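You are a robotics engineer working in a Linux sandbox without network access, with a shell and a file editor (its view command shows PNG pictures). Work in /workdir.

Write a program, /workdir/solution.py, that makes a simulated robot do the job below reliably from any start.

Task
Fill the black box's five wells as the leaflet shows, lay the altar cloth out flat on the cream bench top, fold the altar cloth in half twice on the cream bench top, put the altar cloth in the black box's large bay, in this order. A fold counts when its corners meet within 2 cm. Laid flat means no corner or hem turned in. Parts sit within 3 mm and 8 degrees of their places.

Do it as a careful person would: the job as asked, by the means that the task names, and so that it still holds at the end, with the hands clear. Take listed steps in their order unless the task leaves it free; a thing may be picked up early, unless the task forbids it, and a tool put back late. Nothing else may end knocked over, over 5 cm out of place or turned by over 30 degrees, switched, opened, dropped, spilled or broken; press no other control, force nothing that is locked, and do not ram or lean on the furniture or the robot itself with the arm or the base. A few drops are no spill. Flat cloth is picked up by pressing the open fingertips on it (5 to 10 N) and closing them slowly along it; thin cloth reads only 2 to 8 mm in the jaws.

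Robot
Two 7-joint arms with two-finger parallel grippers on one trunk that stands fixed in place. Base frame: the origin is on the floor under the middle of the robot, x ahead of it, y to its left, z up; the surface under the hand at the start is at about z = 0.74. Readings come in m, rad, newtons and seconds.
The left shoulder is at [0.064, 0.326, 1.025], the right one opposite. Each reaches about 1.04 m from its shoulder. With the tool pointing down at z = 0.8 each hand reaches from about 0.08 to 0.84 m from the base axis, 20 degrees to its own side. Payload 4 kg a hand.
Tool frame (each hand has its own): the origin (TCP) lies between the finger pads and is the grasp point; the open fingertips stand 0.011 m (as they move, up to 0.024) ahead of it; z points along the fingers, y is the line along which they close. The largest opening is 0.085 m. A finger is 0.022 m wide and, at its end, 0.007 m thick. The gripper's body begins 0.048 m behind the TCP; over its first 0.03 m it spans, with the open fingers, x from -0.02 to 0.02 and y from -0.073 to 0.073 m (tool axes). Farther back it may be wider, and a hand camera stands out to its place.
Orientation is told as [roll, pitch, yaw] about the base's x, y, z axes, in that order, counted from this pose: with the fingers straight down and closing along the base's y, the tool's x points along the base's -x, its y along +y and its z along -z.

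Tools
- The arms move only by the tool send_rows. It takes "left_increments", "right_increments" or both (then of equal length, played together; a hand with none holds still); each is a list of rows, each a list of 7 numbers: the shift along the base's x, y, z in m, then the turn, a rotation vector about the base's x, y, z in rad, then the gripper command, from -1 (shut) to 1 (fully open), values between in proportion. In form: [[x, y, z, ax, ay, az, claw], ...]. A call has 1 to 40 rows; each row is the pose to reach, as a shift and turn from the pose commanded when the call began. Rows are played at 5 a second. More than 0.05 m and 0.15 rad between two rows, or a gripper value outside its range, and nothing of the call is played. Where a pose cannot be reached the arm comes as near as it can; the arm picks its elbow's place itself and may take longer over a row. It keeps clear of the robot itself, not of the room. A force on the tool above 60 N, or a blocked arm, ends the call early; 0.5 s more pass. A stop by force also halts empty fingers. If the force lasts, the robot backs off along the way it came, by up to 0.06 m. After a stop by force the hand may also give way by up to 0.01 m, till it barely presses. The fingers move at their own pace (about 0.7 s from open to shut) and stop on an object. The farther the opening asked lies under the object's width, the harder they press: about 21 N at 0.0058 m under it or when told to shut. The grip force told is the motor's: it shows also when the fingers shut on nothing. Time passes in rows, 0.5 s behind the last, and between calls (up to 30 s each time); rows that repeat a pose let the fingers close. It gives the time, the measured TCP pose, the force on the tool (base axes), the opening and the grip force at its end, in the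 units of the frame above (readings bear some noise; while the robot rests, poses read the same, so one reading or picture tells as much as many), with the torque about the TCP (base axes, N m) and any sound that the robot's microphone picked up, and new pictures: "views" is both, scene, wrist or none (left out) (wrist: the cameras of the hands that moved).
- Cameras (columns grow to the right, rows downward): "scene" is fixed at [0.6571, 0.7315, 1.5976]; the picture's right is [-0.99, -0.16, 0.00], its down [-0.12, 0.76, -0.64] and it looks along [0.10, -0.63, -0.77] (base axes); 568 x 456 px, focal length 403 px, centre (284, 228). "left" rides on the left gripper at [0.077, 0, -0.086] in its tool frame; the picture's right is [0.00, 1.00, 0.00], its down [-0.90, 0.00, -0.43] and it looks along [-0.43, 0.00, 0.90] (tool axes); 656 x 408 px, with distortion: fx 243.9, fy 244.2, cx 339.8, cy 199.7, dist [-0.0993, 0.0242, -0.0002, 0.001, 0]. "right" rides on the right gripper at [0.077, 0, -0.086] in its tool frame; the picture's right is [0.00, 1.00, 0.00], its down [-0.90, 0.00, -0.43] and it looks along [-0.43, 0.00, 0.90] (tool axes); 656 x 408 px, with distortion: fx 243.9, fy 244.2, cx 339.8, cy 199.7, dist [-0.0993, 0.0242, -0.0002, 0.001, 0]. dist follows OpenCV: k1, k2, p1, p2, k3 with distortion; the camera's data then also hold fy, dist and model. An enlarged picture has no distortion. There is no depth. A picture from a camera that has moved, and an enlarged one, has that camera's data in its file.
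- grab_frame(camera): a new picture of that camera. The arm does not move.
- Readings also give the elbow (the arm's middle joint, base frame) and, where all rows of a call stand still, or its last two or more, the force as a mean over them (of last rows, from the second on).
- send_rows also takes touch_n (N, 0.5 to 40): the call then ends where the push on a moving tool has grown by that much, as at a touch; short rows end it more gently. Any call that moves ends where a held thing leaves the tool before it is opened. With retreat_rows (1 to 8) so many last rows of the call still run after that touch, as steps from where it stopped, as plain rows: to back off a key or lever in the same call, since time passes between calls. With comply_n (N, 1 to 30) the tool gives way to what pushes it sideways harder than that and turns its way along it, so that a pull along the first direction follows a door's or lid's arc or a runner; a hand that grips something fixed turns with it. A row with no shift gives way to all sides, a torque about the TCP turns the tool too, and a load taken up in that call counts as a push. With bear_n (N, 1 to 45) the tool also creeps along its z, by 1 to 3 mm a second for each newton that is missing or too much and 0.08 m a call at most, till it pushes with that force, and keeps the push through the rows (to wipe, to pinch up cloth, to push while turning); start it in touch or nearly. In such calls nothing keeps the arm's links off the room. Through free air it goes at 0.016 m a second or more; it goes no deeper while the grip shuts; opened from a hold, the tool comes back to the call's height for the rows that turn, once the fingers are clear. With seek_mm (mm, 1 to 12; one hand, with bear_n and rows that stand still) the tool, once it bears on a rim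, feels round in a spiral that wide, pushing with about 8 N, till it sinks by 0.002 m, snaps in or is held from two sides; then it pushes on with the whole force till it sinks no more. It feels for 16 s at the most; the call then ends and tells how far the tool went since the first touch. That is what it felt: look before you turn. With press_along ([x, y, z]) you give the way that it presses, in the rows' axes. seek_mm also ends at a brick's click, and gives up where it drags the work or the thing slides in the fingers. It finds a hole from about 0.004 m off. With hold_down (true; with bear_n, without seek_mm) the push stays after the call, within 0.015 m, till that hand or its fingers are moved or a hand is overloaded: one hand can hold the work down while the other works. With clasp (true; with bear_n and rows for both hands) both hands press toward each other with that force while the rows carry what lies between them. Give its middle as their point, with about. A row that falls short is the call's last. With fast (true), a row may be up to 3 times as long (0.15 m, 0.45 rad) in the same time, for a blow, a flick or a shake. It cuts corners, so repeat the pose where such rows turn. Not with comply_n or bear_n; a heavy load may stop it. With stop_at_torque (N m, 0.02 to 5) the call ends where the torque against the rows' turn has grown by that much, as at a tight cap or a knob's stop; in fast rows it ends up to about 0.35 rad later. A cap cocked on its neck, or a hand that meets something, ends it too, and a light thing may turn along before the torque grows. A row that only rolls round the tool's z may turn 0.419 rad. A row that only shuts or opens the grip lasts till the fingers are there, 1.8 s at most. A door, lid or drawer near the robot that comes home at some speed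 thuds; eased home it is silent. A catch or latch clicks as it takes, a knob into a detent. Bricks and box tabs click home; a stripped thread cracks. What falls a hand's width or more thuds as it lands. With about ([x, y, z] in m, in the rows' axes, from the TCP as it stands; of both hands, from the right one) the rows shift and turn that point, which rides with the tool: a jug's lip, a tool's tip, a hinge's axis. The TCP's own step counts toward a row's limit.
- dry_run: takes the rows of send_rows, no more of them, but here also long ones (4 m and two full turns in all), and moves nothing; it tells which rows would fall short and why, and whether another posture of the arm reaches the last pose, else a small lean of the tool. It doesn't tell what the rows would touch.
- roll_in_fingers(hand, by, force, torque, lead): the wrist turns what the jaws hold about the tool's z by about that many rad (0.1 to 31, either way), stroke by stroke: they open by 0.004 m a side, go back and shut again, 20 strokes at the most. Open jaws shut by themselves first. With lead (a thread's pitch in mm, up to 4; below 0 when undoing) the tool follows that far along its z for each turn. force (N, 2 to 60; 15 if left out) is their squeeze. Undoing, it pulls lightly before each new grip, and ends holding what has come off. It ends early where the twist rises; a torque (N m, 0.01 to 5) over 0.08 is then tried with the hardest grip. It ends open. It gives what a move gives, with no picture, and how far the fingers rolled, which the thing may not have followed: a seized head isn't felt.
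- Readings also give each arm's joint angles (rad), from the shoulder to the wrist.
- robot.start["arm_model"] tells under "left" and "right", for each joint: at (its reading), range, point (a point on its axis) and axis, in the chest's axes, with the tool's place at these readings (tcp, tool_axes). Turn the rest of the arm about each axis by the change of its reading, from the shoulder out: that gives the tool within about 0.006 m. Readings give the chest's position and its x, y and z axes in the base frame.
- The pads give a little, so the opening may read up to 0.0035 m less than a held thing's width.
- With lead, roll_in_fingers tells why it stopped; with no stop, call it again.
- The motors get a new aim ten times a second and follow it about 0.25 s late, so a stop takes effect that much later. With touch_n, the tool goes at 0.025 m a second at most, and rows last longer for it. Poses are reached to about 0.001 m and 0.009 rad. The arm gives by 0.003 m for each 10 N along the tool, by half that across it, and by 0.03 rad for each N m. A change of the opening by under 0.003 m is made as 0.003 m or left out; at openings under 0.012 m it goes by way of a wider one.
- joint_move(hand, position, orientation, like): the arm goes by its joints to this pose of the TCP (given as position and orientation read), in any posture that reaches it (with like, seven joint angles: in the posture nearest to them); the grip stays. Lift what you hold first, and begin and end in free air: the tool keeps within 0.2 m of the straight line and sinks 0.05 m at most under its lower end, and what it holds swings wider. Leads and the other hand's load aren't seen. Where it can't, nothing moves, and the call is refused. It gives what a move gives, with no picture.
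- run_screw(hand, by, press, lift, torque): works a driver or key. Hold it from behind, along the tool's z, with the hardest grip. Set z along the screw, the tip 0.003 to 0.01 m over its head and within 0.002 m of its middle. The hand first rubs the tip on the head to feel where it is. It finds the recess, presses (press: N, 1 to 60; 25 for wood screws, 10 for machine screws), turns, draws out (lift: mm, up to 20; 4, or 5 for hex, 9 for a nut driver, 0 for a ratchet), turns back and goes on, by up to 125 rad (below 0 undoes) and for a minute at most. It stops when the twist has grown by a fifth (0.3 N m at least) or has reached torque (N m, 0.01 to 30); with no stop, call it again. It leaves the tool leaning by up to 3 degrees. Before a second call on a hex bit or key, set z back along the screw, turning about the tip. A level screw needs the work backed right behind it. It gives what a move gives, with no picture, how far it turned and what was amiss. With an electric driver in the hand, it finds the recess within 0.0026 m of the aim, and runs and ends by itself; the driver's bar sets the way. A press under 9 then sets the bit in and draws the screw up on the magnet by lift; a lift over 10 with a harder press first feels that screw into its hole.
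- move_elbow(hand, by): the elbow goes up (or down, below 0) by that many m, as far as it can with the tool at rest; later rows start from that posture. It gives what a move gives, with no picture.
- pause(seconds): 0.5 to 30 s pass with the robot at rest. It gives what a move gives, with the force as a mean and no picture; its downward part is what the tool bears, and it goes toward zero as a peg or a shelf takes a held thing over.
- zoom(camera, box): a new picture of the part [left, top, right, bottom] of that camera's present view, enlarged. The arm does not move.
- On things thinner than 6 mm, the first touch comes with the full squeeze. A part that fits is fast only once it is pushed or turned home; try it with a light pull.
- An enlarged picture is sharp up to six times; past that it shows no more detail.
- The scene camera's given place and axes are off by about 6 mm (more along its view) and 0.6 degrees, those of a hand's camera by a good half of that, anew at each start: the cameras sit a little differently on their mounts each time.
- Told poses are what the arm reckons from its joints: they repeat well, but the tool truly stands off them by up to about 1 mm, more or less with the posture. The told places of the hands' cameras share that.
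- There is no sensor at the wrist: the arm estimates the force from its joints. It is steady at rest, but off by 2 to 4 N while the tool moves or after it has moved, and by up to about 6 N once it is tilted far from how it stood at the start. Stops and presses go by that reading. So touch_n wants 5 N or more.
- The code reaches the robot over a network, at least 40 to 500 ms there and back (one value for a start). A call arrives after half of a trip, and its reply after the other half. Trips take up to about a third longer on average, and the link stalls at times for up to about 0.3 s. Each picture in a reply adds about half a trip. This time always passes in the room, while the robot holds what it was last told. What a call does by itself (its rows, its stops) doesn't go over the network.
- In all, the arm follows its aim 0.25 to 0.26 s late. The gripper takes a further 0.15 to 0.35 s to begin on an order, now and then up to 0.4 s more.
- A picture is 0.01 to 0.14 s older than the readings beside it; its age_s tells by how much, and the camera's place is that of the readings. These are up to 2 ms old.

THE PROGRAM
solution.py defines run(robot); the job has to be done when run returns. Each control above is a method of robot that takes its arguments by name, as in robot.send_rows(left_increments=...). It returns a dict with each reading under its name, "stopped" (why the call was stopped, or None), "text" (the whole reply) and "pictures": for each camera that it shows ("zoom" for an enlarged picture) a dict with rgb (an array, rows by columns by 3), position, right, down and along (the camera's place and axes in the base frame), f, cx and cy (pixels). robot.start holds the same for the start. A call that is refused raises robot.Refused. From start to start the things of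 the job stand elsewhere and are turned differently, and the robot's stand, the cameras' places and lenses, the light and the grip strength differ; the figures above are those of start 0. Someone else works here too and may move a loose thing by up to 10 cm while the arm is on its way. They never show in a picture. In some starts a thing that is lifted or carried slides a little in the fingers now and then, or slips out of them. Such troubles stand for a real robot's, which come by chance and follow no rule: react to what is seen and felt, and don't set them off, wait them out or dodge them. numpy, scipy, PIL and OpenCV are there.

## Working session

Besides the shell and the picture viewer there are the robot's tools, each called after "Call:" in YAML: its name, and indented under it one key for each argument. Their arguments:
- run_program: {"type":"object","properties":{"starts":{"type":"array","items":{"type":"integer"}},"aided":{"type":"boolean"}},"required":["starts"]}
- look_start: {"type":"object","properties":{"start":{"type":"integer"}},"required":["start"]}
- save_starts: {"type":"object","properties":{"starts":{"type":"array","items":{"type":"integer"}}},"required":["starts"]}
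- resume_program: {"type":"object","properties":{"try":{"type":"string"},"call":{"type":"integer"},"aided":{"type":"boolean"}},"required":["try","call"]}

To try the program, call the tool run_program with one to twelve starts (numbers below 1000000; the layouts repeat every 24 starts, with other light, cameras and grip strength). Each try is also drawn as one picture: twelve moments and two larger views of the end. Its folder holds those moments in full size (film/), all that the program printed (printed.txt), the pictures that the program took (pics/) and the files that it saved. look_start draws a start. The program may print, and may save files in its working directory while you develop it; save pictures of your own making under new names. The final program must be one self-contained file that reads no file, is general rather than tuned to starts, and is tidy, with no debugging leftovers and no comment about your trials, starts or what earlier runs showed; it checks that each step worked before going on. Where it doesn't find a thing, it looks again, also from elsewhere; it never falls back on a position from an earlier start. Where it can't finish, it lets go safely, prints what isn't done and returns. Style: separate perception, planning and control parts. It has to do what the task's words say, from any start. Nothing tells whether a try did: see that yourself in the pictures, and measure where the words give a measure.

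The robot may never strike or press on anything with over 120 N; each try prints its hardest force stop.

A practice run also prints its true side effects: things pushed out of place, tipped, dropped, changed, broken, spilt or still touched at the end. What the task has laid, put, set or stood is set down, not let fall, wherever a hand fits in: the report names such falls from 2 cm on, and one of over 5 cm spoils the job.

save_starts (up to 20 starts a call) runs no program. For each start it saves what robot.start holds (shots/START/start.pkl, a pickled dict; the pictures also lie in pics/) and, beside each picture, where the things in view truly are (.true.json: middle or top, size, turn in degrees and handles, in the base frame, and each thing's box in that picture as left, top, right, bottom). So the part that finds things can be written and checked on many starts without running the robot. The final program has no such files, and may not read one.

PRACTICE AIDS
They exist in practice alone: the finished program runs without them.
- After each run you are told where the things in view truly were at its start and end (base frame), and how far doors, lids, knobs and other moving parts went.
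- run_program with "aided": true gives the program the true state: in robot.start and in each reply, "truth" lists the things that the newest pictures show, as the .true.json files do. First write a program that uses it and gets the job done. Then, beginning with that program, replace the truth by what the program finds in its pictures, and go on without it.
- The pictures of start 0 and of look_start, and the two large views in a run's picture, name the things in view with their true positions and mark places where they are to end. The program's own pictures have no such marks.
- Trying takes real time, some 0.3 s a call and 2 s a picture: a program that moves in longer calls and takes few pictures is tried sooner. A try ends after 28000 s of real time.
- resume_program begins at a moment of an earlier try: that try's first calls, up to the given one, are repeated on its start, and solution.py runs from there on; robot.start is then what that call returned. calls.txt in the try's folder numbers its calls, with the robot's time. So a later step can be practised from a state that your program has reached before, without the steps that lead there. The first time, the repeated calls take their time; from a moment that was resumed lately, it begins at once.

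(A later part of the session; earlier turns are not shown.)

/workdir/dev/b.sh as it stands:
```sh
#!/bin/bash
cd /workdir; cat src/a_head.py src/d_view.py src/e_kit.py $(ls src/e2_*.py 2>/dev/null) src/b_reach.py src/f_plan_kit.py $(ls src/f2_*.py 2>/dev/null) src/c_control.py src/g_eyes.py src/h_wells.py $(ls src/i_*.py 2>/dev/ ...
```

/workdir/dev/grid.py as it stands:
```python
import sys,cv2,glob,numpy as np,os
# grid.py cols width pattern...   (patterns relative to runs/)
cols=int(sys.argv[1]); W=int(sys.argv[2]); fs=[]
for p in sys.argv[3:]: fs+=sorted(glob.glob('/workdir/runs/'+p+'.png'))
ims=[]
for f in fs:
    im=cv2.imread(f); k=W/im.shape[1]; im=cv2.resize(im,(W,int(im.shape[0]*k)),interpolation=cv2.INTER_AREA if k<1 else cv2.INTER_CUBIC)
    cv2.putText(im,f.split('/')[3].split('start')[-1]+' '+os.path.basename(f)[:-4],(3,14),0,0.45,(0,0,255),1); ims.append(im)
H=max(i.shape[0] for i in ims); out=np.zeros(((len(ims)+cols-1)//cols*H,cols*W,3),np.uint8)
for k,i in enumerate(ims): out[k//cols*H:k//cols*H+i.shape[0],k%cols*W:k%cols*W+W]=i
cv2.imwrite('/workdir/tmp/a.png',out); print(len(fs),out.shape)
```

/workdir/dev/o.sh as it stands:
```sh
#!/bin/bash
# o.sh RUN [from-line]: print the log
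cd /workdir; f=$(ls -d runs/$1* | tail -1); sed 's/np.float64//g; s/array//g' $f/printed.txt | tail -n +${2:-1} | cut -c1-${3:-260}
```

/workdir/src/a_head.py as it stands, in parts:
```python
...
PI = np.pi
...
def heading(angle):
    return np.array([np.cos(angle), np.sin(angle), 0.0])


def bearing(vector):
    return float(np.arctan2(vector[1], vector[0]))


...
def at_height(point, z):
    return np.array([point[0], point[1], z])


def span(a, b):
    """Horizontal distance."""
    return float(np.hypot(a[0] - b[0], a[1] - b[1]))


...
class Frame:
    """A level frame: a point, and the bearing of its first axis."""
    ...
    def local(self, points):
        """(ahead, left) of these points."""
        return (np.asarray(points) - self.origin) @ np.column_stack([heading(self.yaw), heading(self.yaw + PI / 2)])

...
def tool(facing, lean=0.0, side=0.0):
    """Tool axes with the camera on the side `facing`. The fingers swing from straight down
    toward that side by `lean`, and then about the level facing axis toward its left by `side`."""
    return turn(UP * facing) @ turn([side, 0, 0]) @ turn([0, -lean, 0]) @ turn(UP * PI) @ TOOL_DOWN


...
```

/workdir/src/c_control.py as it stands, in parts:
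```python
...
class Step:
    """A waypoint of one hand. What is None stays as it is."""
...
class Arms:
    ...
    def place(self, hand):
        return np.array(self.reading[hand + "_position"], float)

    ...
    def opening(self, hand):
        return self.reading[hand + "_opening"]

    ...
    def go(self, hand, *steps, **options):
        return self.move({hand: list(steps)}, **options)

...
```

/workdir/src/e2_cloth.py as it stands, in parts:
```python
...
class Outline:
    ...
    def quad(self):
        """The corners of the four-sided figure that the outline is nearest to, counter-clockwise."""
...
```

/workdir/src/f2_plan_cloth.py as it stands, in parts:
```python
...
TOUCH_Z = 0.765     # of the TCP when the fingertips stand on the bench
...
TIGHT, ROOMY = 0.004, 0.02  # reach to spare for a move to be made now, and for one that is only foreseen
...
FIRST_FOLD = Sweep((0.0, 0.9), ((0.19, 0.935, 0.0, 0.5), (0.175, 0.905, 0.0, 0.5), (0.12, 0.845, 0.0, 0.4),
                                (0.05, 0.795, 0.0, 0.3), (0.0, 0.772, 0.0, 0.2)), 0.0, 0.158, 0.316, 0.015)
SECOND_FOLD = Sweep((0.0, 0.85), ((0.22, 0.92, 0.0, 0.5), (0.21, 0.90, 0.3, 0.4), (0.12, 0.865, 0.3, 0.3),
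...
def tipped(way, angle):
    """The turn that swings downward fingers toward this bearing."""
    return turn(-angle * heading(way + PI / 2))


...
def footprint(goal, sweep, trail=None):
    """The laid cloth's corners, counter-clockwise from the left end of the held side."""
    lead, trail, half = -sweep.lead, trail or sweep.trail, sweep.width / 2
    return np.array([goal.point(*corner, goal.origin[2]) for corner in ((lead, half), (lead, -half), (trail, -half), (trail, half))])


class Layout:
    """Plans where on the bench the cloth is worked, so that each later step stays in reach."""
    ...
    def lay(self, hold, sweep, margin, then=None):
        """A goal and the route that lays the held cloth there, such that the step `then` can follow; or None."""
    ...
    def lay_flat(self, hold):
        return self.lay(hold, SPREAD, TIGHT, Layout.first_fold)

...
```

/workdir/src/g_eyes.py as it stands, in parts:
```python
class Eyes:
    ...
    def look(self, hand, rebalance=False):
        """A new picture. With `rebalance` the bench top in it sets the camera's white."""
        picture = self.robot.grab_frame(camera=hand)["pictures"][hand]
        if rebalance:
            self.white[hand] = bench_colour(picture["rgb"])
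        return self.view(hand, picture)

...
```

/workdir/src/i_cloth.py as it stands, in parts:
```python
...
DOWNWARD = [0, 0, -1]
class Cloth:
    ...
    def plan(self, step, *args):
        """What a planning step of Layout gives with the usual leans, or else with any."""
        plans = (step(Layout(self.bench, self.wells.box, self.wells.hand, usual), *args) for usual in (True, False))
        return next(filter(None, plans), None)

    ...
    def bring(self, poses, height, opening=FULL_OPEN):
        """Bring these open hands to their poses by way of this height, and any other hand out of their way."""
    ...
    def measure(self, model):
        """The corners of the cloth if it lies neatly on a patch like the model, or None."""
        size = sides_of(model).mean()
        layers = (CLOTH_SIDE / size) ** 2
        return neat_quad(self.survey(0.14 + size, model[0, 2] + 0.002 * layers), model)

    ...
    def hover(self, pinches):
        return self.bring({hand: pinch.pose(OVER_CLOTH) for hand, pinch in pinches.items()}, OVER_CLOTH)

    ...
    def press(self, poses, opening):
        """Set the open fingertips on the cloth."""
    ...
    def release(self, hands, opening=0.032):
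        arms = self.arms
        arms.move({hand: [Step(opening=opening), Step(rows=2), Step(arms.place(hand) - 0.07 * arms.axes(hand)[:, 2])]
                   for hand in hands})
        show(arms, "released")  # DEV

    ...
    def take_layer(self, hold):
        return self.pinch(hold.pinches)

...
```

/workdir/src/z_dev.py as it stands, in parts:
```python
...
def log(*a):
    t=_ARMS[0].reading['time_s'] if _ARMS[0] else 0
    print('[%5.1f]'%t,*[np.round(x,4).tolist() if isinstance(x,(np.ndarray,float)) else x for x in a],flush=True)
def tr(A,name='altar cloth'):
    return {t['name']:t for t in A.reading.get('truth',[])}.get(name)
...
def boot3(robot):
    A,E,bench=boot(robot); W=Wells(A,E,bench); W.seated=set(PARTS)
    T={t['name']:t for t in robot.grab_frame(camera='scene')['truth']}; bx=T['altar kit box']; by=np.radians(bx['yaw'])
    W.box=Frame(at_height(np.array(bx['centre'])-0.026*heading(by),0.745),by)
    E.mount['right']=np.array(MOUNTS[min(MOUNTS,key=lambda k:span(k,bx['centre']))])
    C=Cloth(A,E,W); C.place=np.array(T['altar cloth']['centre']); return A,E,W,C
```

```bash
cd /workdir; sed -i 's/(0.0, 0.772, 0.0, 0.2)), 0.0, 0.158, 0.316, 0.015)/(0.0, 0.772, 0.0, 0.2)), 0.016, 0.142, 0.316, 0.02)/' src/f2_plan_cloth.py
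cat > dev/x1.py <<'E'
def gaps2(A,F):
    c=np.array(tr(A)['own_corners']); l=F.local(c); log('   local',' '.join('(%.0f %.0f %.0f)'%(1000*a,1000*b,1000*(p[2]-0.74)) for (a,b),p in zip(l,c)),'maxgap %.0f'%max(1000*np.linalg.norm(a-b) for a in c for b in c),'top',tr(A)['top_z'])
def classic(A,E,C,quad,h='left',IN=0.032,W=0.042,T0=0.15,T1=0.35,ALLOW=0.0,ZE=0.778,APEX=0.885,F=9,pics=True):
    a,b=(quad[1]+quad[2])/2,(quad[3]+quad[0])/2; way=bearing(b-a); d=heading(way); Fr=Frame(b,way); f=way-PI/2
    ax=tipped(way,T0)@tool(f); p=at_height(a+d*(IN-W/2-0.02*np.sin(T0)),TOUCH_Z)
    C.bring({h:(at_height(p,0.85),ax)},0.85,W); C.press({h:(p,ax)},W)
    A.go(h,Step(rows=4),Step(A.place(h)+W/2*d,opening=0.0,rows=6),Step(),bear_n=F,press_along=DOWNWARD); log('closed',Fr.local(A.place(h)),A.opening(h)); gaps2(A,Fr)
    L=span(a,b)/2-IN; m=(a+b)/2; P=lambda s,z:at_height(m+d*s,z)
    A.go(h,Step(P(-L,0.79),rows=2),Step(P(-0.6*L,0.845),tool(f)),Step(P(0,APEX)),speed=0.025); log('apex',A.opening(h)); gaps2(A,Fr); pics and E.look(h)
    A.go(h,Step(P(0.6*L,0.835),tipped(way,-T1)@tool(f)),speed=0.025); gaps2(A,Fr); pics and E.look(h)
    A.go(h,Step(P(L-ALLOW+0.02*np.sin(T1),ZE)),speed=0.02); log('down',Fr.local(A.place(h)),A.opening(h)); gaps2(A,Fr); pics and E.look(h)
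    C.release([h],0.04); gaps2(A,Fr)
    A.go(h,Step(P(0.06,0.89)-0.06*heading(f),tool(f,0.3),0.085)); E.look(h); gaps2(A,Fr)
E
cat dev/x1.py > dev/e46.py; cat >> dev/e46.py <<'E'
DEBUG=False
def run(robot):
    A,E,W,C=boot3(robot); quad=C.lay_flat()
    hold,goal,route=C.plan(Layout.first_fold,quad,TIGHT); goal=Frame(np.array([0.576,0.13,0.74]),0.0); route=hold.route(goal,FIRST_FOLD,0)
    C.hover(hold.pinches); C.take_layer(hold); C.lay(hold,goal,route,FIRST_FOLD); quad=C.measure(footprint(goal,FIRST_FOLD))
    classic(A,E,C,quad)
    log('real',_time.time()-_T0)
E
dev/b.sh e46
```

```text
(no output)
```

Call:
resume_program:
  try: "046_start3"
  call: 114
  aided: true

```text
start 3: the program ran to its end; ended at 257 s after 30 calls; force stops 0; side effects: none; picture: runs/049_start3/film.png
truly, at the start (base frame, m): altar kit box middle [0.769, -0.378, 0.757], turned -93.0 degrees; votive candle middle [0.592, -0.322, 0.769], turned -90.0 degrees; moon oil bottle middle [0.654, -0.118, 0.779], turned -130.0 degrees; rose salt jar middle [0.582, -0.438, 0.771], turned -107.0 degrees; jade point middle [0.616, -0.261, 0.776], turned -88.0 degrees; incense tube middle [0.617, -0.381, 0.772], turned -115.0 degrees; altar cloth middle [0.727, 0.349, 0.761], its own corners [[0.628, 0.423, 0.742], [0.646, 0.276, 0.741], [0.698, 0.228, 0.741], [0.849, 0.38, 0.741]], 33% lying open; cream bench top top [0.9, 0.05, 0.74], turned -180.0 degrees; black box's large bay top [0.77, -0.352, 0.744], turned 177.0 degrees
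truly, at the end (base frame, m): altar kit box middle [0.769, -0.377, 0.757], turned -93.0 degrees; votive candle middle [0.844, -0.486, 0.781], turned -90.0 degrees; moon oil bottle middle [0.802, -0.483, 0.791], turned -128.0 degrees; rose salt jar middle [0.761, -0.481, 0.783], turned -107.0 degrees; jade point middle [0.721, -0.479, 0.788], turned -63.0 degrees; incense tube middle [0.681, -0.477, 0.784], turned -115.0 degrees; altar cloth middle [0.644, 0.185, 0.745], its own corners [[0.71, 0.295, 0.741], [0.736, 0.084, 0.741], [0.708, 0.259, 0.744], [0.715, 0.292, 0.741]], 36% lying open; cream bench top top [0.9, 0.05, 0.74], turned -180.0 degrees; black box's large bay top [0.771, -0.351, 0.744], turned 177.0 degrees
[199.7] survey [0.7209, 0.1448, 0.742] area 0.9785 sure 1.0
[199.7]  open 1.0 top 0.749 (0.566 0.305 0.741) (0.564 -0.010 0.741) (0.874 -0.014 0.741) (0.882 0.297 0.741) 01:315 02:443 03:316 12:310 13:442 23:311
[199.7] flat? True [0.3157, 0.3129, 0.3154, 0.3167] 0.0063 [([0.879, 0.297], -2.38, np.float64(0.84)), ([0.567, 0.303], -0.82, np.float64(0.98)), ([0.566, -0.01], 0.8, np.float64(0.53)), ([0.874, -0.012], 2.33, np.float64(0.66))]
[220.4] pinch {'right': [0.0014, 0.0013, 0.0031, 0.0023, np.float64(9.4)], 'left': [0.0015, -0.0006, 0.0024, 0.0027, np.float64(9.1)]}
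[221.7] eased [0.0023, 0.0023]
[221.7]  open 0.86 top 0.768 (0.590 0.303 0.741) (0.598 -0.009 0.741) (0.860 -0.015 0.741) (0.862 0.300 0.741) 01:312 02:417 03:272 12:262 13:406 23:315
[224.5] hang open 0.07 top 0.927 (0.762 0.289 0.769) (0.773 -0.020 0.771) (0.780 -0.024 0.769) (0.779 0.286 0.769) 01:309 02:314 03:17 12:8 13:306 23:310
[227.4] laid open 0.48 top 0.766 (0.710 0.292 0.741) (0.713 -0.023 0.746) (0.713 -0.027 0.748) (0.715 0.288 0.741) 01:315 02:319 03:6 12:4 13:311 23:315
[229.8] released open 0.51 top 0.757 (0.710 0.292 0.741) (0.713 -0.023 0.746) (0.713 -0.027 0.749) (0.715 0.288 0.741) 01:315 02:319 03:6 12:5 13:311 23:315
[234.7] survey [0.6385, 0.1312, 0.7436] area 0.4912 sure 1.0
[234.7]  open 0.51 top 0.757 (0.710 0.292 0.741) (0.713 -0.023 0.746) (0.713 -0.027 0.749) (0.715 0.288 0.741) 01:315 02:319 03:6 12:5 13:311 23:315
[234.7] neat? [0.3161, 0.1589, 0.3189, 0.1549] 0.0029 [[0.559, 0.2917], [0.5598, -0.0244], [0.7187, -0.028], [0.7139, 0.2908]]
[245.9] closed [-0.2918, -0.001] 0.0012
[245.9]    local (1 -73 1) (-303 -69 5) (-307 -64 4) (-2 -78 1) maxgap 308 top 0.756
[248.6] apex 0.0012
[248.6]    local (1 -73 1) (-302 -70 23) (-165 -70 99) (-2 -78 1) maxgap 304 top 0.86
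[250.5]    local (1 -73 1) (-236 -88 1) (-51 -45 25) (-2 -78 1) maxgap 238 top 0.815
[252.4] down [-0.025, -0.0005] 0.0012
[252.4]    local (3 -74 1) (-207 -97 1) (-33 -72 4) (0 -79 1) maxgap 211 top 0.775
[255.0] released open 0.36 top 0.77 (0.710 0.295 0.741) (0.736 0.084 0.741) (0.708 0.259 0.744) (0.715 0.292 0.741) 01:213 02:36 03:6 12:177 13:209 23:34
[255.0]    local (3 -74 1) (-208 -98 1) (-33 -71 4) (0 -79 1) maxgap 213 top 0.77
[256.6]    local (3 -74 1) (-208 -98 1) (-33 -71 4) (0 -79 1) maxgap 213 top 0.77
[256.6] real 188.2372
```

```bash
cd /workdir; dev/o.sh 049 4 300; ls runs/049*/pics/*.png | tail -5; python3 dev/grid.py 2 656 '049_start3/pics/1[6-9]*_[lz]*'
```

```text
[220.4] pinch {'right': [0.0014, 0.0013, 0.0031, 0.0023, (9.4)], 'left': [0.0015, -0.0006, 0.0024, 0.0027, (9.1)]}
[221.7] eased [0.0023, 0.0023]
[221.7]  open 0.86 top 0.768 (0.590 0.303 0.741) (0.598 -0.009 0.741) (0.860 -0.015 0.741) (0.862 0.300 0.741) 01:312 02:417 03:272 12:262 13:406 23:315
[224.5] hang open 0.07 top 0.927 (0.762 0.289 0.769) (0.773 -0.020 0.771) (0.780 -0.024 0.769) (0.779 0.286 0.769) 01:309 02:314 03:17 12:8 13:306 23:310
[227.4] laid open 0.48 top 0.766 (0.710 0.292 0.741) (0.713 -0.023 0.746) (0.713 -0.027 0.748) (0.715 0.288 0.741) 01:315 02:319 03:6 12:4 13:311 23:315
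[229.8] released open 0.51 top 0.757 (0.710 0.292 0.741) (0.713 -0.023 0.746) (0.713 -0.027 0.749) (0.715 0.288 0.741) 01:315 02:319 03:6 12:5 13:311 23:315
[234.7] survey [0.6385, 0.1312, 0.7436] area 0.4912 sure 1.0
[234.7]  open 0.51 top 0.757 (0.710 0.292 0.741) (0.713 -0.023 0.746) (0.713 -0.027 0.749) (0.715 0.288 0.741) 01:315 02:319 03:6 12:5 13:311 23:315
[234.7] neat? [0.3161, 0.1589, 0.3189, 0.1549] 0.0029 [[0.559, 0.2917], [0.5598, -0.0244], [0.7187, -0.028], [0.7139, 0.2908]]
[245.9] closed [-0.2918, -0.001] 0.0012
[245.9]    local (1 -73 1) (-303 -69 5) (-307 -64 4) (-2 -78 1) maxgap 308 top 0.756
[248.6] apex 0.0012
[248.6]    local (1 -73 1) (-302 -70 23) (-165 -70 99) (-2 -78 1) maxgap 304 top 0.86
[250.5]    local (1 -73 1) (-236 -88 1) (-51 -45 25) (-2 -78 1) maxgap 238 top 0.815
[252.4] down [-0.025, -0.0005] 0.0012
[252.4]    local (3 -74 1) (-207 -97 1) (-33 -72 4) (0 -79 1) maxgap 211 top 0.775
[255.0] released open 0.36 top 0.77 (0.710 0.295 0.741) (0.736 0.084 0.741) (0.708 0.259 0.744) (0.715 0.292 0.741) 01:213 02:36 03:6 12:177 13:209 23:34
[255.0]    local (3 -74 1) (-208 -98 1) (-33 -71 4) (0 -79 1) maxgap 213 top 0.77
[256.6]    local (3 -74 1) (-208 -98 1) (-33 -71 4) (0 -79 1) maxgap 213 top 0.77
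[256.6] real 188.2372
runs/049_start3/pics/164_zoom.png
runs/049_start3/pics/171_left.png
runs/049_start3/pics/173_left.png
runs/049_start3/pics/175_left.png
runs/049_start3/pics/178_left.png
5 (1236, 1312, 3)
```

View /workdir/tmp/a.png

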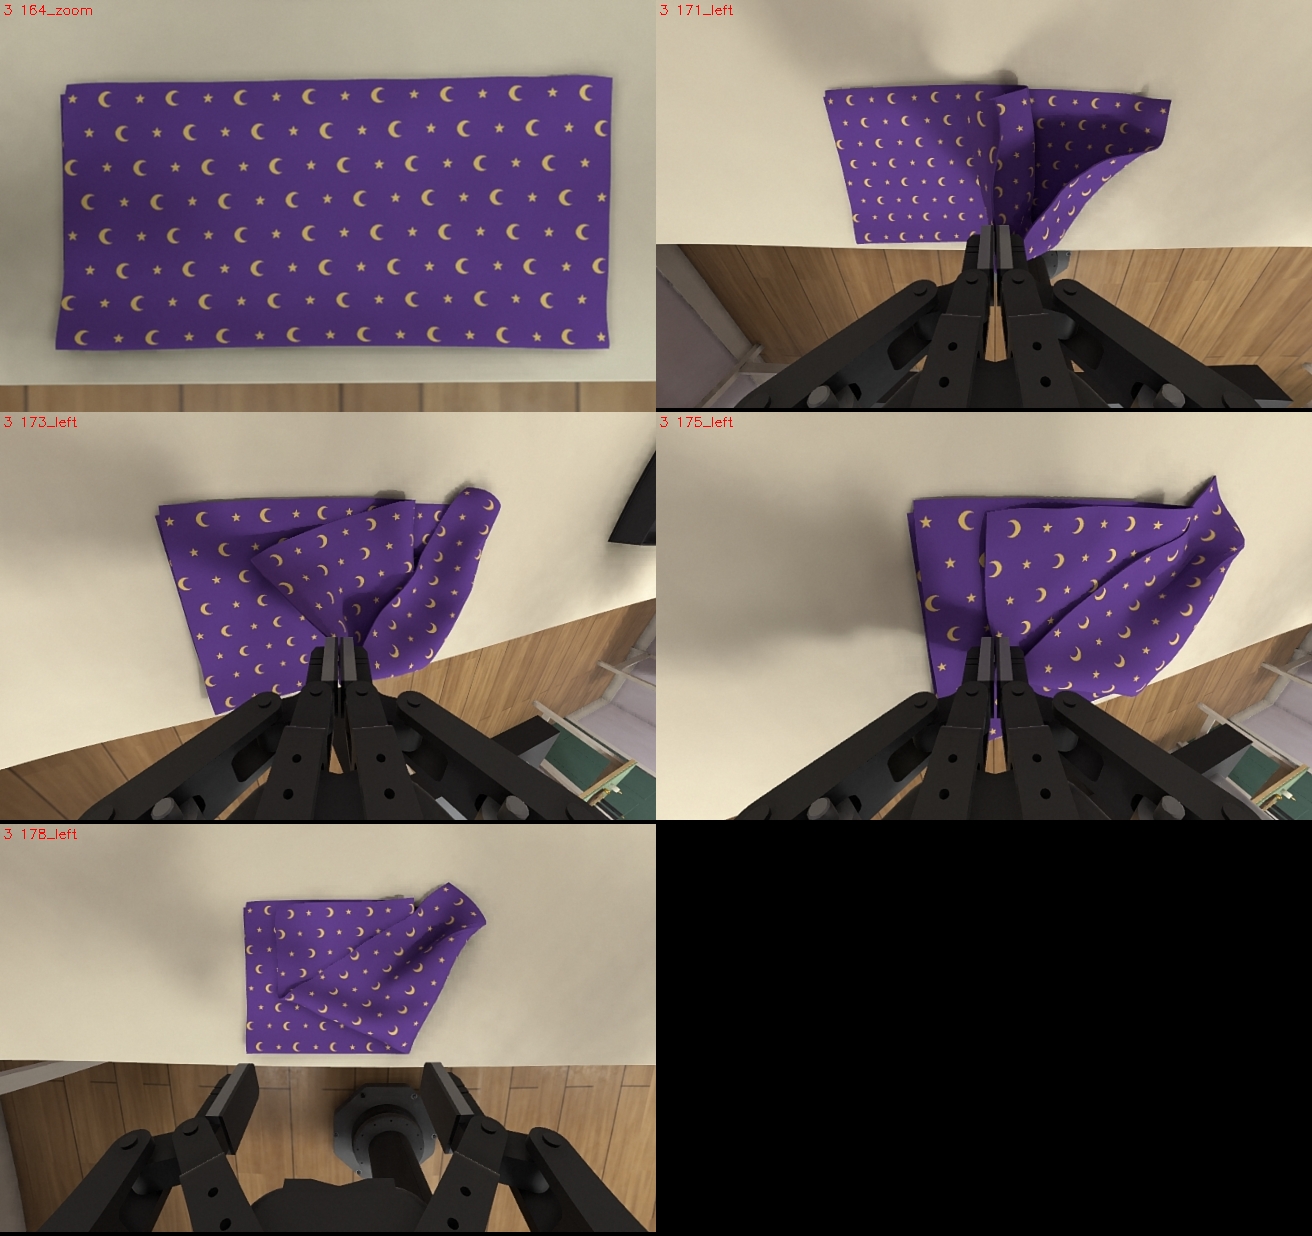

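```bash
cd /workdir; ls; ls src dev; wc -l src/*; cat src/i_cloth.py
```

```text
dev
pics
runs
shots
solution.py
src
start0
tmp
dev:
L.py
an.py
b.sh
e1.py
e10.py
e11.py
e12.py
e13.py
e14.py
e15.py
e16.py
e17.py
e18.py
e19.py
e2.py
e20.py
e21.py
e22.py
e23.py
e24.py
e25.py
e26.py
e3.py
e30.py
e31.py
e32.py
e4.py
e40.py
e41.py
e42.py
e43.py
e44.py
e45.py
e46.py
e5.py
e6.py
e7.py
e8.py
e9.py
grid.py
m1.py
m10.py
m11.py
m12.py
m13.py
m14.py
m15.py
m16.py
m17.py
m18.py
m2.py
m3.py
m4.py
m5.py
m6.py
m7.py
m8.py
m9.py
mont.py
o.sh
sheet.py
x0.py
x1.py

src:
a_head.py
b_reach.py
c_control.py
d_view.py
e2_cloth.py
e_kit.py
f2_plan_cloth.py
f_plan_kit.py
g_eyes.py
h_wells.py
i_cloth.py
z_dev.py
    88 src/a_head.py
    68 src/b_reach.py
   117 src/c_control.py
   117 src/d_view.py
   138 src/e2_cloth.py
   350 src/e_kit.py
   344 src/f2_plan_cloth.py
   132 src/f_plan_kit.py
    40 src/g_eyes.py
   288 src/h_wells.py
   303 src/i_cloth.py
    33 src/z_dev.py
  2018 total


# ======================================================================================
# Control: the cloth
# ======================================================================================

PINCH_OPEN, WIPE_OPEN, HELD_OPENING = 0.042, 0.013, 0.0008
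OVER_CLOTH = 0.85
DOWNWARD = [0, 0, -1]


class Cloth:
    """Lays the cloth flat, folds it twice and puts it in the bay."""

    def __init__(self, arms, eyes, wells):
        self.arms, self.eyes, self.wells = arms, eyes, wells
        self.bench, self.place = wells.bench, None

    def plan(self, step, *args):
        """What a planning step of Layout gives with the usual leans, or else with any."""
        plans = (step(Layout(self.bench, self.wells.box, self.wells.hand, usual), *args) for usual in (True, False))
        return next(filter(None, plans), None)

    # ---- looking

    def bring(self, poses, height, opening=FULL_OPEN):
        """Bring these open hands to their poses by way of this height, and any other hand out of their way."""
        arms = self.arms

        def paths(goals):
            return {hand: [Step(at_height(arms.place(hand), max(arms.place(hand)[2], height))),
                           Step(*goals.get(hand, rest_pose(hand)), opening)] for hand in HANDS}

        rows = arms.poses(paths(poses))
        if all(hands_apart({"left": left[:2], "right": right[:2]}) for left, right in zip(*rows.values())):
            if arms.move(paths(poses)):
                return True
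        if not arms.move(paths({})):
            for hand in HANDS:
                arms.reset_posture(hand, *rest_pose(hand))
        return arms.move(paths(poses))

    def look_down(self, target, distance, z):
        """The outline as a hand sees it from above, if possible the hand whose camera is calibrated."""
        hands = sorted(HANDS, key=lambda hand: hand != self.wells.hand)
        for leans, hand in itertools.product(((PLUMB_LEAN, 0.6), (0.75, 0.9, 1.05)), hands):
            pose = viewpoint(hand, target, distance, (self.bench.yaw, bearing(target - SHOULDER[hand])), leans, 0.25)
            if pose:
                self.bring({hand: pose}, OVER_PARTS)
                outline = find_cloth(self.eyes.look(hand, rebalance=True), z)
                if outline and self.bench.local(outline.middle)[0] < 0.38:
                    return find_cloth(self.eyes.close_up(hand, outline.points, 0.025), z)
                break
        return None

    def survey(self, distance=0.48, z=BENCH_Z + 0.002):
        """The cloth's outline, seen whole from above."""
        others = [self.bench.point(0.18, left, BENCH_Z) for left in (0.32, 0.0, 0.55, -0.3)]
        for target in others if self.place is None else [self.place, *others]:
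            for _ in range(3):
                outline = self.look_down(at_height(target, BENCH_Z), distance, z)
                if not outline:
                    break
                self.place = outline.middle
                log("survey", self.place, "area", outline.area / CLOTH_SIDE ** 2, "sure", outline.sure.mean()); show(self.arms)  # DEV
                if span(target, self.place) < (0.1 if outline.sure.mean() > 0.93 else 0.03):
                    return outline
                target = self.place
        raise Failed("the cloth was not found")

    def measure(self, model):
        """The corners of the cloth if it lies neatly on a patch like the model, or None."""
        size = sides_of(model).mean()
        layers = (CLOTH_SIDE / size) ** 2
        return neat_quad(self.survey(0.14 + size, model[0, 2] + 0.002 * layers), model)

    def lies_on(self, quad):
        """Whether the edges that the calibrated camera sees just now are still those of this patch."""
        outline = find_cloth(self.eyes.look(self.wells.hand), quad[0, 2])
        outline and log("lies on", outline.sure.sum(), np.percentile(outline.departures(quad)[outline.sure], [50, 75, 90]) if outline.sure.any() else None)  # DEV
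        return bool(outline) and outline.sure.sum() > 25 and np.percentile(outline.departures(quad)[outline.sure], 75) < 0.008

    # ---- handling

    def hover(self, pinches):
        return self.bring({hand: pinch.pose(OVER_CLOTH) for hand, pinch in pinches.items()}, OVER_CLOTH)

    def holds(self, hands):
        return all(self.arms.asked[hand] < 0.01 and HELD_OPENING < self.arms.opening(hand) < 0.02 for hand in hands)

    def press(self, poses, opening):
        """Set the open fingertips on the cloth."""
        arms = self.arms
        if not arms.move({hand: [Step(at_height(at, 0.812), axes, opening), Step(at_height(at, 0.776))]
                          for hand, (at, axes) in poses.items()}):
            return False
        arms.move({hand: [Step(at_height(at, 0.755))] for hand, (at, _) in poses.items()}, touch_n=6)
        return True

    def ease(self, hands, rise):
        self.arms.move({hand: [Step(self.arms.place(hand) + rise * UP, rows=2), Step()] for hand in hands})
        log("eased", [self.arms.opening(h) for h in hands]); show(self.arms)  # DEV
        return self.holds(hands)

    def pinch(self, pinches, force=9, rise=0.01):
        """Gather a ridge of cloth in each of these hands. True if all of them hold one."""
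        if not self.press({hand: pinch.pose() for hand, pinch in pinches.items()}, PINCH_OPEN):
            return False
        self.arms.move({hand: [Step(rows=4), Step(opening=0.0, rows=4), Step()] for hand in pinches},
                       bear_n=force, press_along=DOWNWARD)
        log("pinch", {h: (self.arms.place(h) - p.pose()[0]).round(4).tolist() + [self.arms.opening(h), self.arms.force(h)[2]] for h, p in pinches.items()})  # DEV
        return self.ease(pinches, rise)

    def follow(self, route, speed=0.03):
        """Play a route of poses. True if the cloth is still held at its end."""
        paths = {hand: [Step(*poses[hand]) for poses in route] for hand in route[0]}
        return self.arms.move(paths, speed=speed) and self.holds(paths)

    def release(self, hands, opening=0.032):
        arms = self.arms
        arms.move({hand: [Step(opening=opening), Step(rows=2), Step(arms.place(hand) - 0.07 * arms.axes(hand)[:, 2])]
                   for hand in hands})
        show(arms, "released")  # DEV

    def lay(self, hold, goal, route, sweep):
        """Lift the held cloth, lay it down along the route and let go. True if it was held to the end."""
        count = len(sweep.waypoints) - 1
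        if not self.follow(route[:-count], 0.04):
            return False
        show(self.arms, "hang"); DEBUG and [self.eyes.look(h) for h in route[0]]  # DEV
        if sweep is STOW and self.wells.note_box(self.eyes.look(self.wells.hand)):
            goal, route = self.plan(Layout.into_bay, hold, 0.0) or (goal, route)
        if not self.follow(route[-count - 1:]):
            return False
        show(self.arms, "laid"); DEBUG and [self.eyes.look(h) for h in route[0]]  # DEV
        self.place = footprint(goal, sweep).mean(0)
        self.release(hold.pinches)
        return True

    def set_down(self):
        """Bring whatever the hands still hold down to the bench, and open them."""
        arms = self.arms
        holding = [hand for hand in HANDS if self.holds([hand])]
        empty = [hand for hand in HANDS if arms.asked[hand] < 0.06 and hand not in holding and arms.place(hand)[2] < 0.83]
        if empty:
            self.release(empty, PINCH_OPEN)
        if holding and min(arms.place(hand)[2] for hand in holding) > 0.8:
            for hand in set(HANDS) - set(holding):
                arms.go(hand, Step(*rest_pose(hand), FULL_OPEN))
            middle = np.mean([arms.place(hand) for hand in holding], 0)
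            self.place = self.plan(Layout.landing, middle)[0]
            for z, options in ((middle[2] - 0.3 * (middle[2] - 0.8), {}), (0.8, {}), (0.775, {"touch_n": 8})):
                shift = at_height(self.place, z) - np.mean([arms.place(hand) for hand in holding], 0)
                arms.move({hand: [Step(arms.place(hand) + shift)] for hand in holding}, speed=0.03, **options)
        if holding:
            self.release(holding, PINCH_OPEN)

    # ---- laying flat

    def take_corner(self, hand, corner, pinch):
        """Look at the corner again from close by and pinch it. Returns the corner and pinch as they were, or None."""
        for attempt in range(3):
            if attempt:
                self.arms.travel(hand, *pinch.pose(OVER_CLOTH), OVER_CLOTH, FULL_OPEN)
            outline = find_cloth(self.eyes.look(hand))
            seen = max(outline.corners() if outline else [], default=None,
                       key=lambda other: other.merit - 15 * span(other.point, corner.point))
            log("corner", hand, corner, seen)  # DEV
            if not seen or span(seen.point, corner.point) > 0.04:
                return None
            swing = np.clip(wrap(seen.inward - corner.inward), -0.4, 0.4)
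            options = [Pinch(seen.point + CORNER_INSET * heading(seen.inward), pinch.facing + share * swing, pinch.lean)
                       for share in (1, 0)]
            pinch = next((option for option in options if reaches(hand, *option.pose(), 0)), None)
            if not pinch:
                return None
            if self.pinch({hand: pinch}):
                return seen, pinch
            self.release([hand], PINCH_OPEN)
            corner = seen
        return None

    def spread(self, corners, pinches):
        """Take two neighbouring corners, draw their edge taut, let the cloth hang and lay it out."""
        arms = self.arms
        if not self.hover(pinches):
            return
        for hand in sorted(corners, key=lambda hand: corners[hand].merit):
            taken = self.take_corner(hand, corners[hand], pinches[hand])
            if not taken:
                return
            corners[hand], pinches[hand] = taken
        width = span(*(pinch.point for pinch in pinches.values()))
        slack, taut = (Layout.squared(pinches, corners, size) for size in (min(width, 0.2), TAUT_SPAN))
        route = [hold.poses(hold.line, 0.86, 0.0, 0.6, 0) for hold in (slack, taut)]
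        if not (all(route) and self.follow(route[:1])):
            return
        arms.move({hand: [Step(*pose)] for hand, pose in route[1].items()}, touch_n=7)
        width = TAUT_SPAN - sum(span(arms.place(hand), pose[0]) for hand, pose in route[1].items())
        log("stretched", width, [arms.force(h) for h in HANDS], [arms.opening(h) for h in HANDS]); show(arms)  # DEV
        hold = Layout.squared(pinches, corners, width)
        plan = self.holds(HANDS) and self.plan(Layout.lay_flat, hold)
        if plan:
            self.lay(hold, *plan, SPREAD)

    def hang_out(self, outline, attempt):
        """Let the cloth hang by two corners, or else from one hand, so that its folds fall out."""
        pair = self.plan(Layout.choose_pair, outline, attempt)
        single = not pair and self.plan(Layout.choose_one, outline, attempt)
        if pair:
            self.spread(*pair)
        elif not single:
            raise Failed("the cloth lies out of reach")
        elif self.hover(single[0].pinches) and self.pinch(single[0].pinches):
            self.lay(*single, HANG)
        self.set_down()

    def wipe(self, wipes):
        """Slide corners over the bench under the fingertips."""
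        arms, starts = self.arms, {hand: poses[0] for hand, poses in wipes.items()}
        log("wipe", {h: (p[0][0][:2].round(3).tolist(), p[-1][0][:2].round(3).tolist()) for h, p in wipes.items()})  # DEV
        if (self.bring({hand: (at_height(at, OVER_CLOTH), axes) for hand, (at, axes) in starts.items()}, OVER_CLOTH, WIPE_OPEN)
                and self.press(starts, WIPE_OPEN)):
            arms.move({hand: [Step(rows=3)] + [Step(at_height(at, arms.place(hand)[2]), axes) for at, axes in poses[1:]]
                       for hand, poses in wipes.items()}, speed=0.02, bear_n=7, press_along=DOWNWARD)
            log("wiped", {h: (arms.place(h) - p[-1][0]).round(4).tolist() + arms.force(h).tolist() for h, p in wipes.items()}); show(arms)  # DEV
            self.place = self.place + np.mean([poses[-1][0] - poses[0][0] for poses in wipes.values()], 0) / 2

    def lay_flat(self):
        """Returns the cloth's corners once it lies flat where it can be folded."""
        widest, stalls = 0.0, 0
        for attempt in range(24):
            outline = self.survey()
            log("flat?", lies_flat(outline), sides_of(outline.quad()), outline.departures(outline.quad()).max(), [(c.point[:2].round(3).tolist(), round(c.inward, 2), round(c.merit, 2)) for c in outline.corners()])  # DEV
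            if lies_flat(outline) and self.plan(Layout.first_fold, outline.quad(), TIGHT):
                return outline.quad()
            share = outline.area / CLOTH_SIDE ** 2
            widest, stalls = max(widest, share), 0 if share > widest + 0.02 else stalls + 1
            wipes = stalls < (4 if share > 0.9 else 1) and self.plan(Layout.square_up if share > 0.52 else Layout.draw_out, outline)
            if wipes:
                self.wipe(wipes)
            else:
                self.hang_out(outline, attempt)
                widest = 0.0
        raise Failed("the cloth would not lie flat")

    # ---- folding and stowing

    def take_layer(self, hold):
        return self.pinch(hold.pinches)

    def take_both_layers(self, hold):
        """The crease's hand raises a ridge in both layers, and the other hand takes that anew at the open edge."""
        arms, (_, hand) = self.arms, hold.pinches
        self.pinch(hold.pinches, 25, 0.022)
        outward = unit(hold.pinches[hand].point - hold.line.origin)
        arms.go(hand, Step(opening=PINCH_OPEN + 0.003), Step(), Step(at_height(arms.place(hand) + 0.008 * outward, 0.772), rows=3),
                Step(opening=0.0, rows=4), Step(rows=2))
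        log("regrip", [arms.opening(h) for h in hold.pinches]); show(arms); DEBUG and [self.eyes.look(h) for h in HANDS]  # DEV
        return self.holds(hold.pinches)

    def take_stack(self, hold):
        """One finger pins the stack while the other slides in under its crease."""
        arms, ((hand, pinch),) = self.arms, hold.pinches.items()
        inward = heading(hold.line.yaw)
        at, axes = pinch.pose()
        if not self.press({hand: (at - (PINCH_OPEN / 2 + 0.003) * inward, tipped(hold.line.yaw, 0.15) @ axes)}, PINCH_OPEN):
            return False
        arms.go(hand, Step(rows=4), Step(arms.place(hand) + PINCH_OPEN / 2 * inward, opening=0.0, rows=6), Step(),
                bear_n=9, press_along=DOWNWARD)
        return self.ease([hand], 0.02)

    def shift(self, quad, step, take, sweep):
        """Take the cloth that lies on this patch and lay it down as the planning step says.
        Returns its corners if it then lies neatly, or None."""
        for _ in range(3):
            plan = quad is not None and self.plan(step, quad, TIGHT)
            if not plan:
                return None
            hold, goal, route = plan
            log("plan", step.__name__, {h: (p.point[:2].round(4).tolist(), round(p.facing, 2), round(p.lean, 2)) for h, p in hold.pinches.items()}, goal)  # DEV
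            if self.hover(hold.pinches) and self.lies_on(quad) and take(hold):
                if self.lay(hold, goal, route, sweep):
                    return self.measure(footprint(goal, sweep))
                self.set_down()
                return None
            self.set_down()
            quad = self.measure(quad)
        return None

    def fold_and_stow(self):
        for _ in range(4):
            quad = self.shift(self.lay_flat(), Layout.first_fold, self.take_layer, FIRST_FOLD)
            DEBUG and STOP == 1 and 1 / 0  # DEV
            quad = self.shift(quad, Layout.second_fold, self.take_both_layers, SECOND_FOLD)
            DEBUG and STOP == 2 and 1 / 0  # DEV
            if quad is not None:
                self.wells.find_box_again()
                quad = self.shift(quad, Layout.stow, self.take_stack, STOW)
            if quad is not None and np.abs(self.wells.box.local(quad)).max() < BAY_HALF + 0.003:
                return
            DEBUG and STOP == 3 and 1 / 0  # DEV
        raise Failed("the cloth would not stay neatly folded")
```

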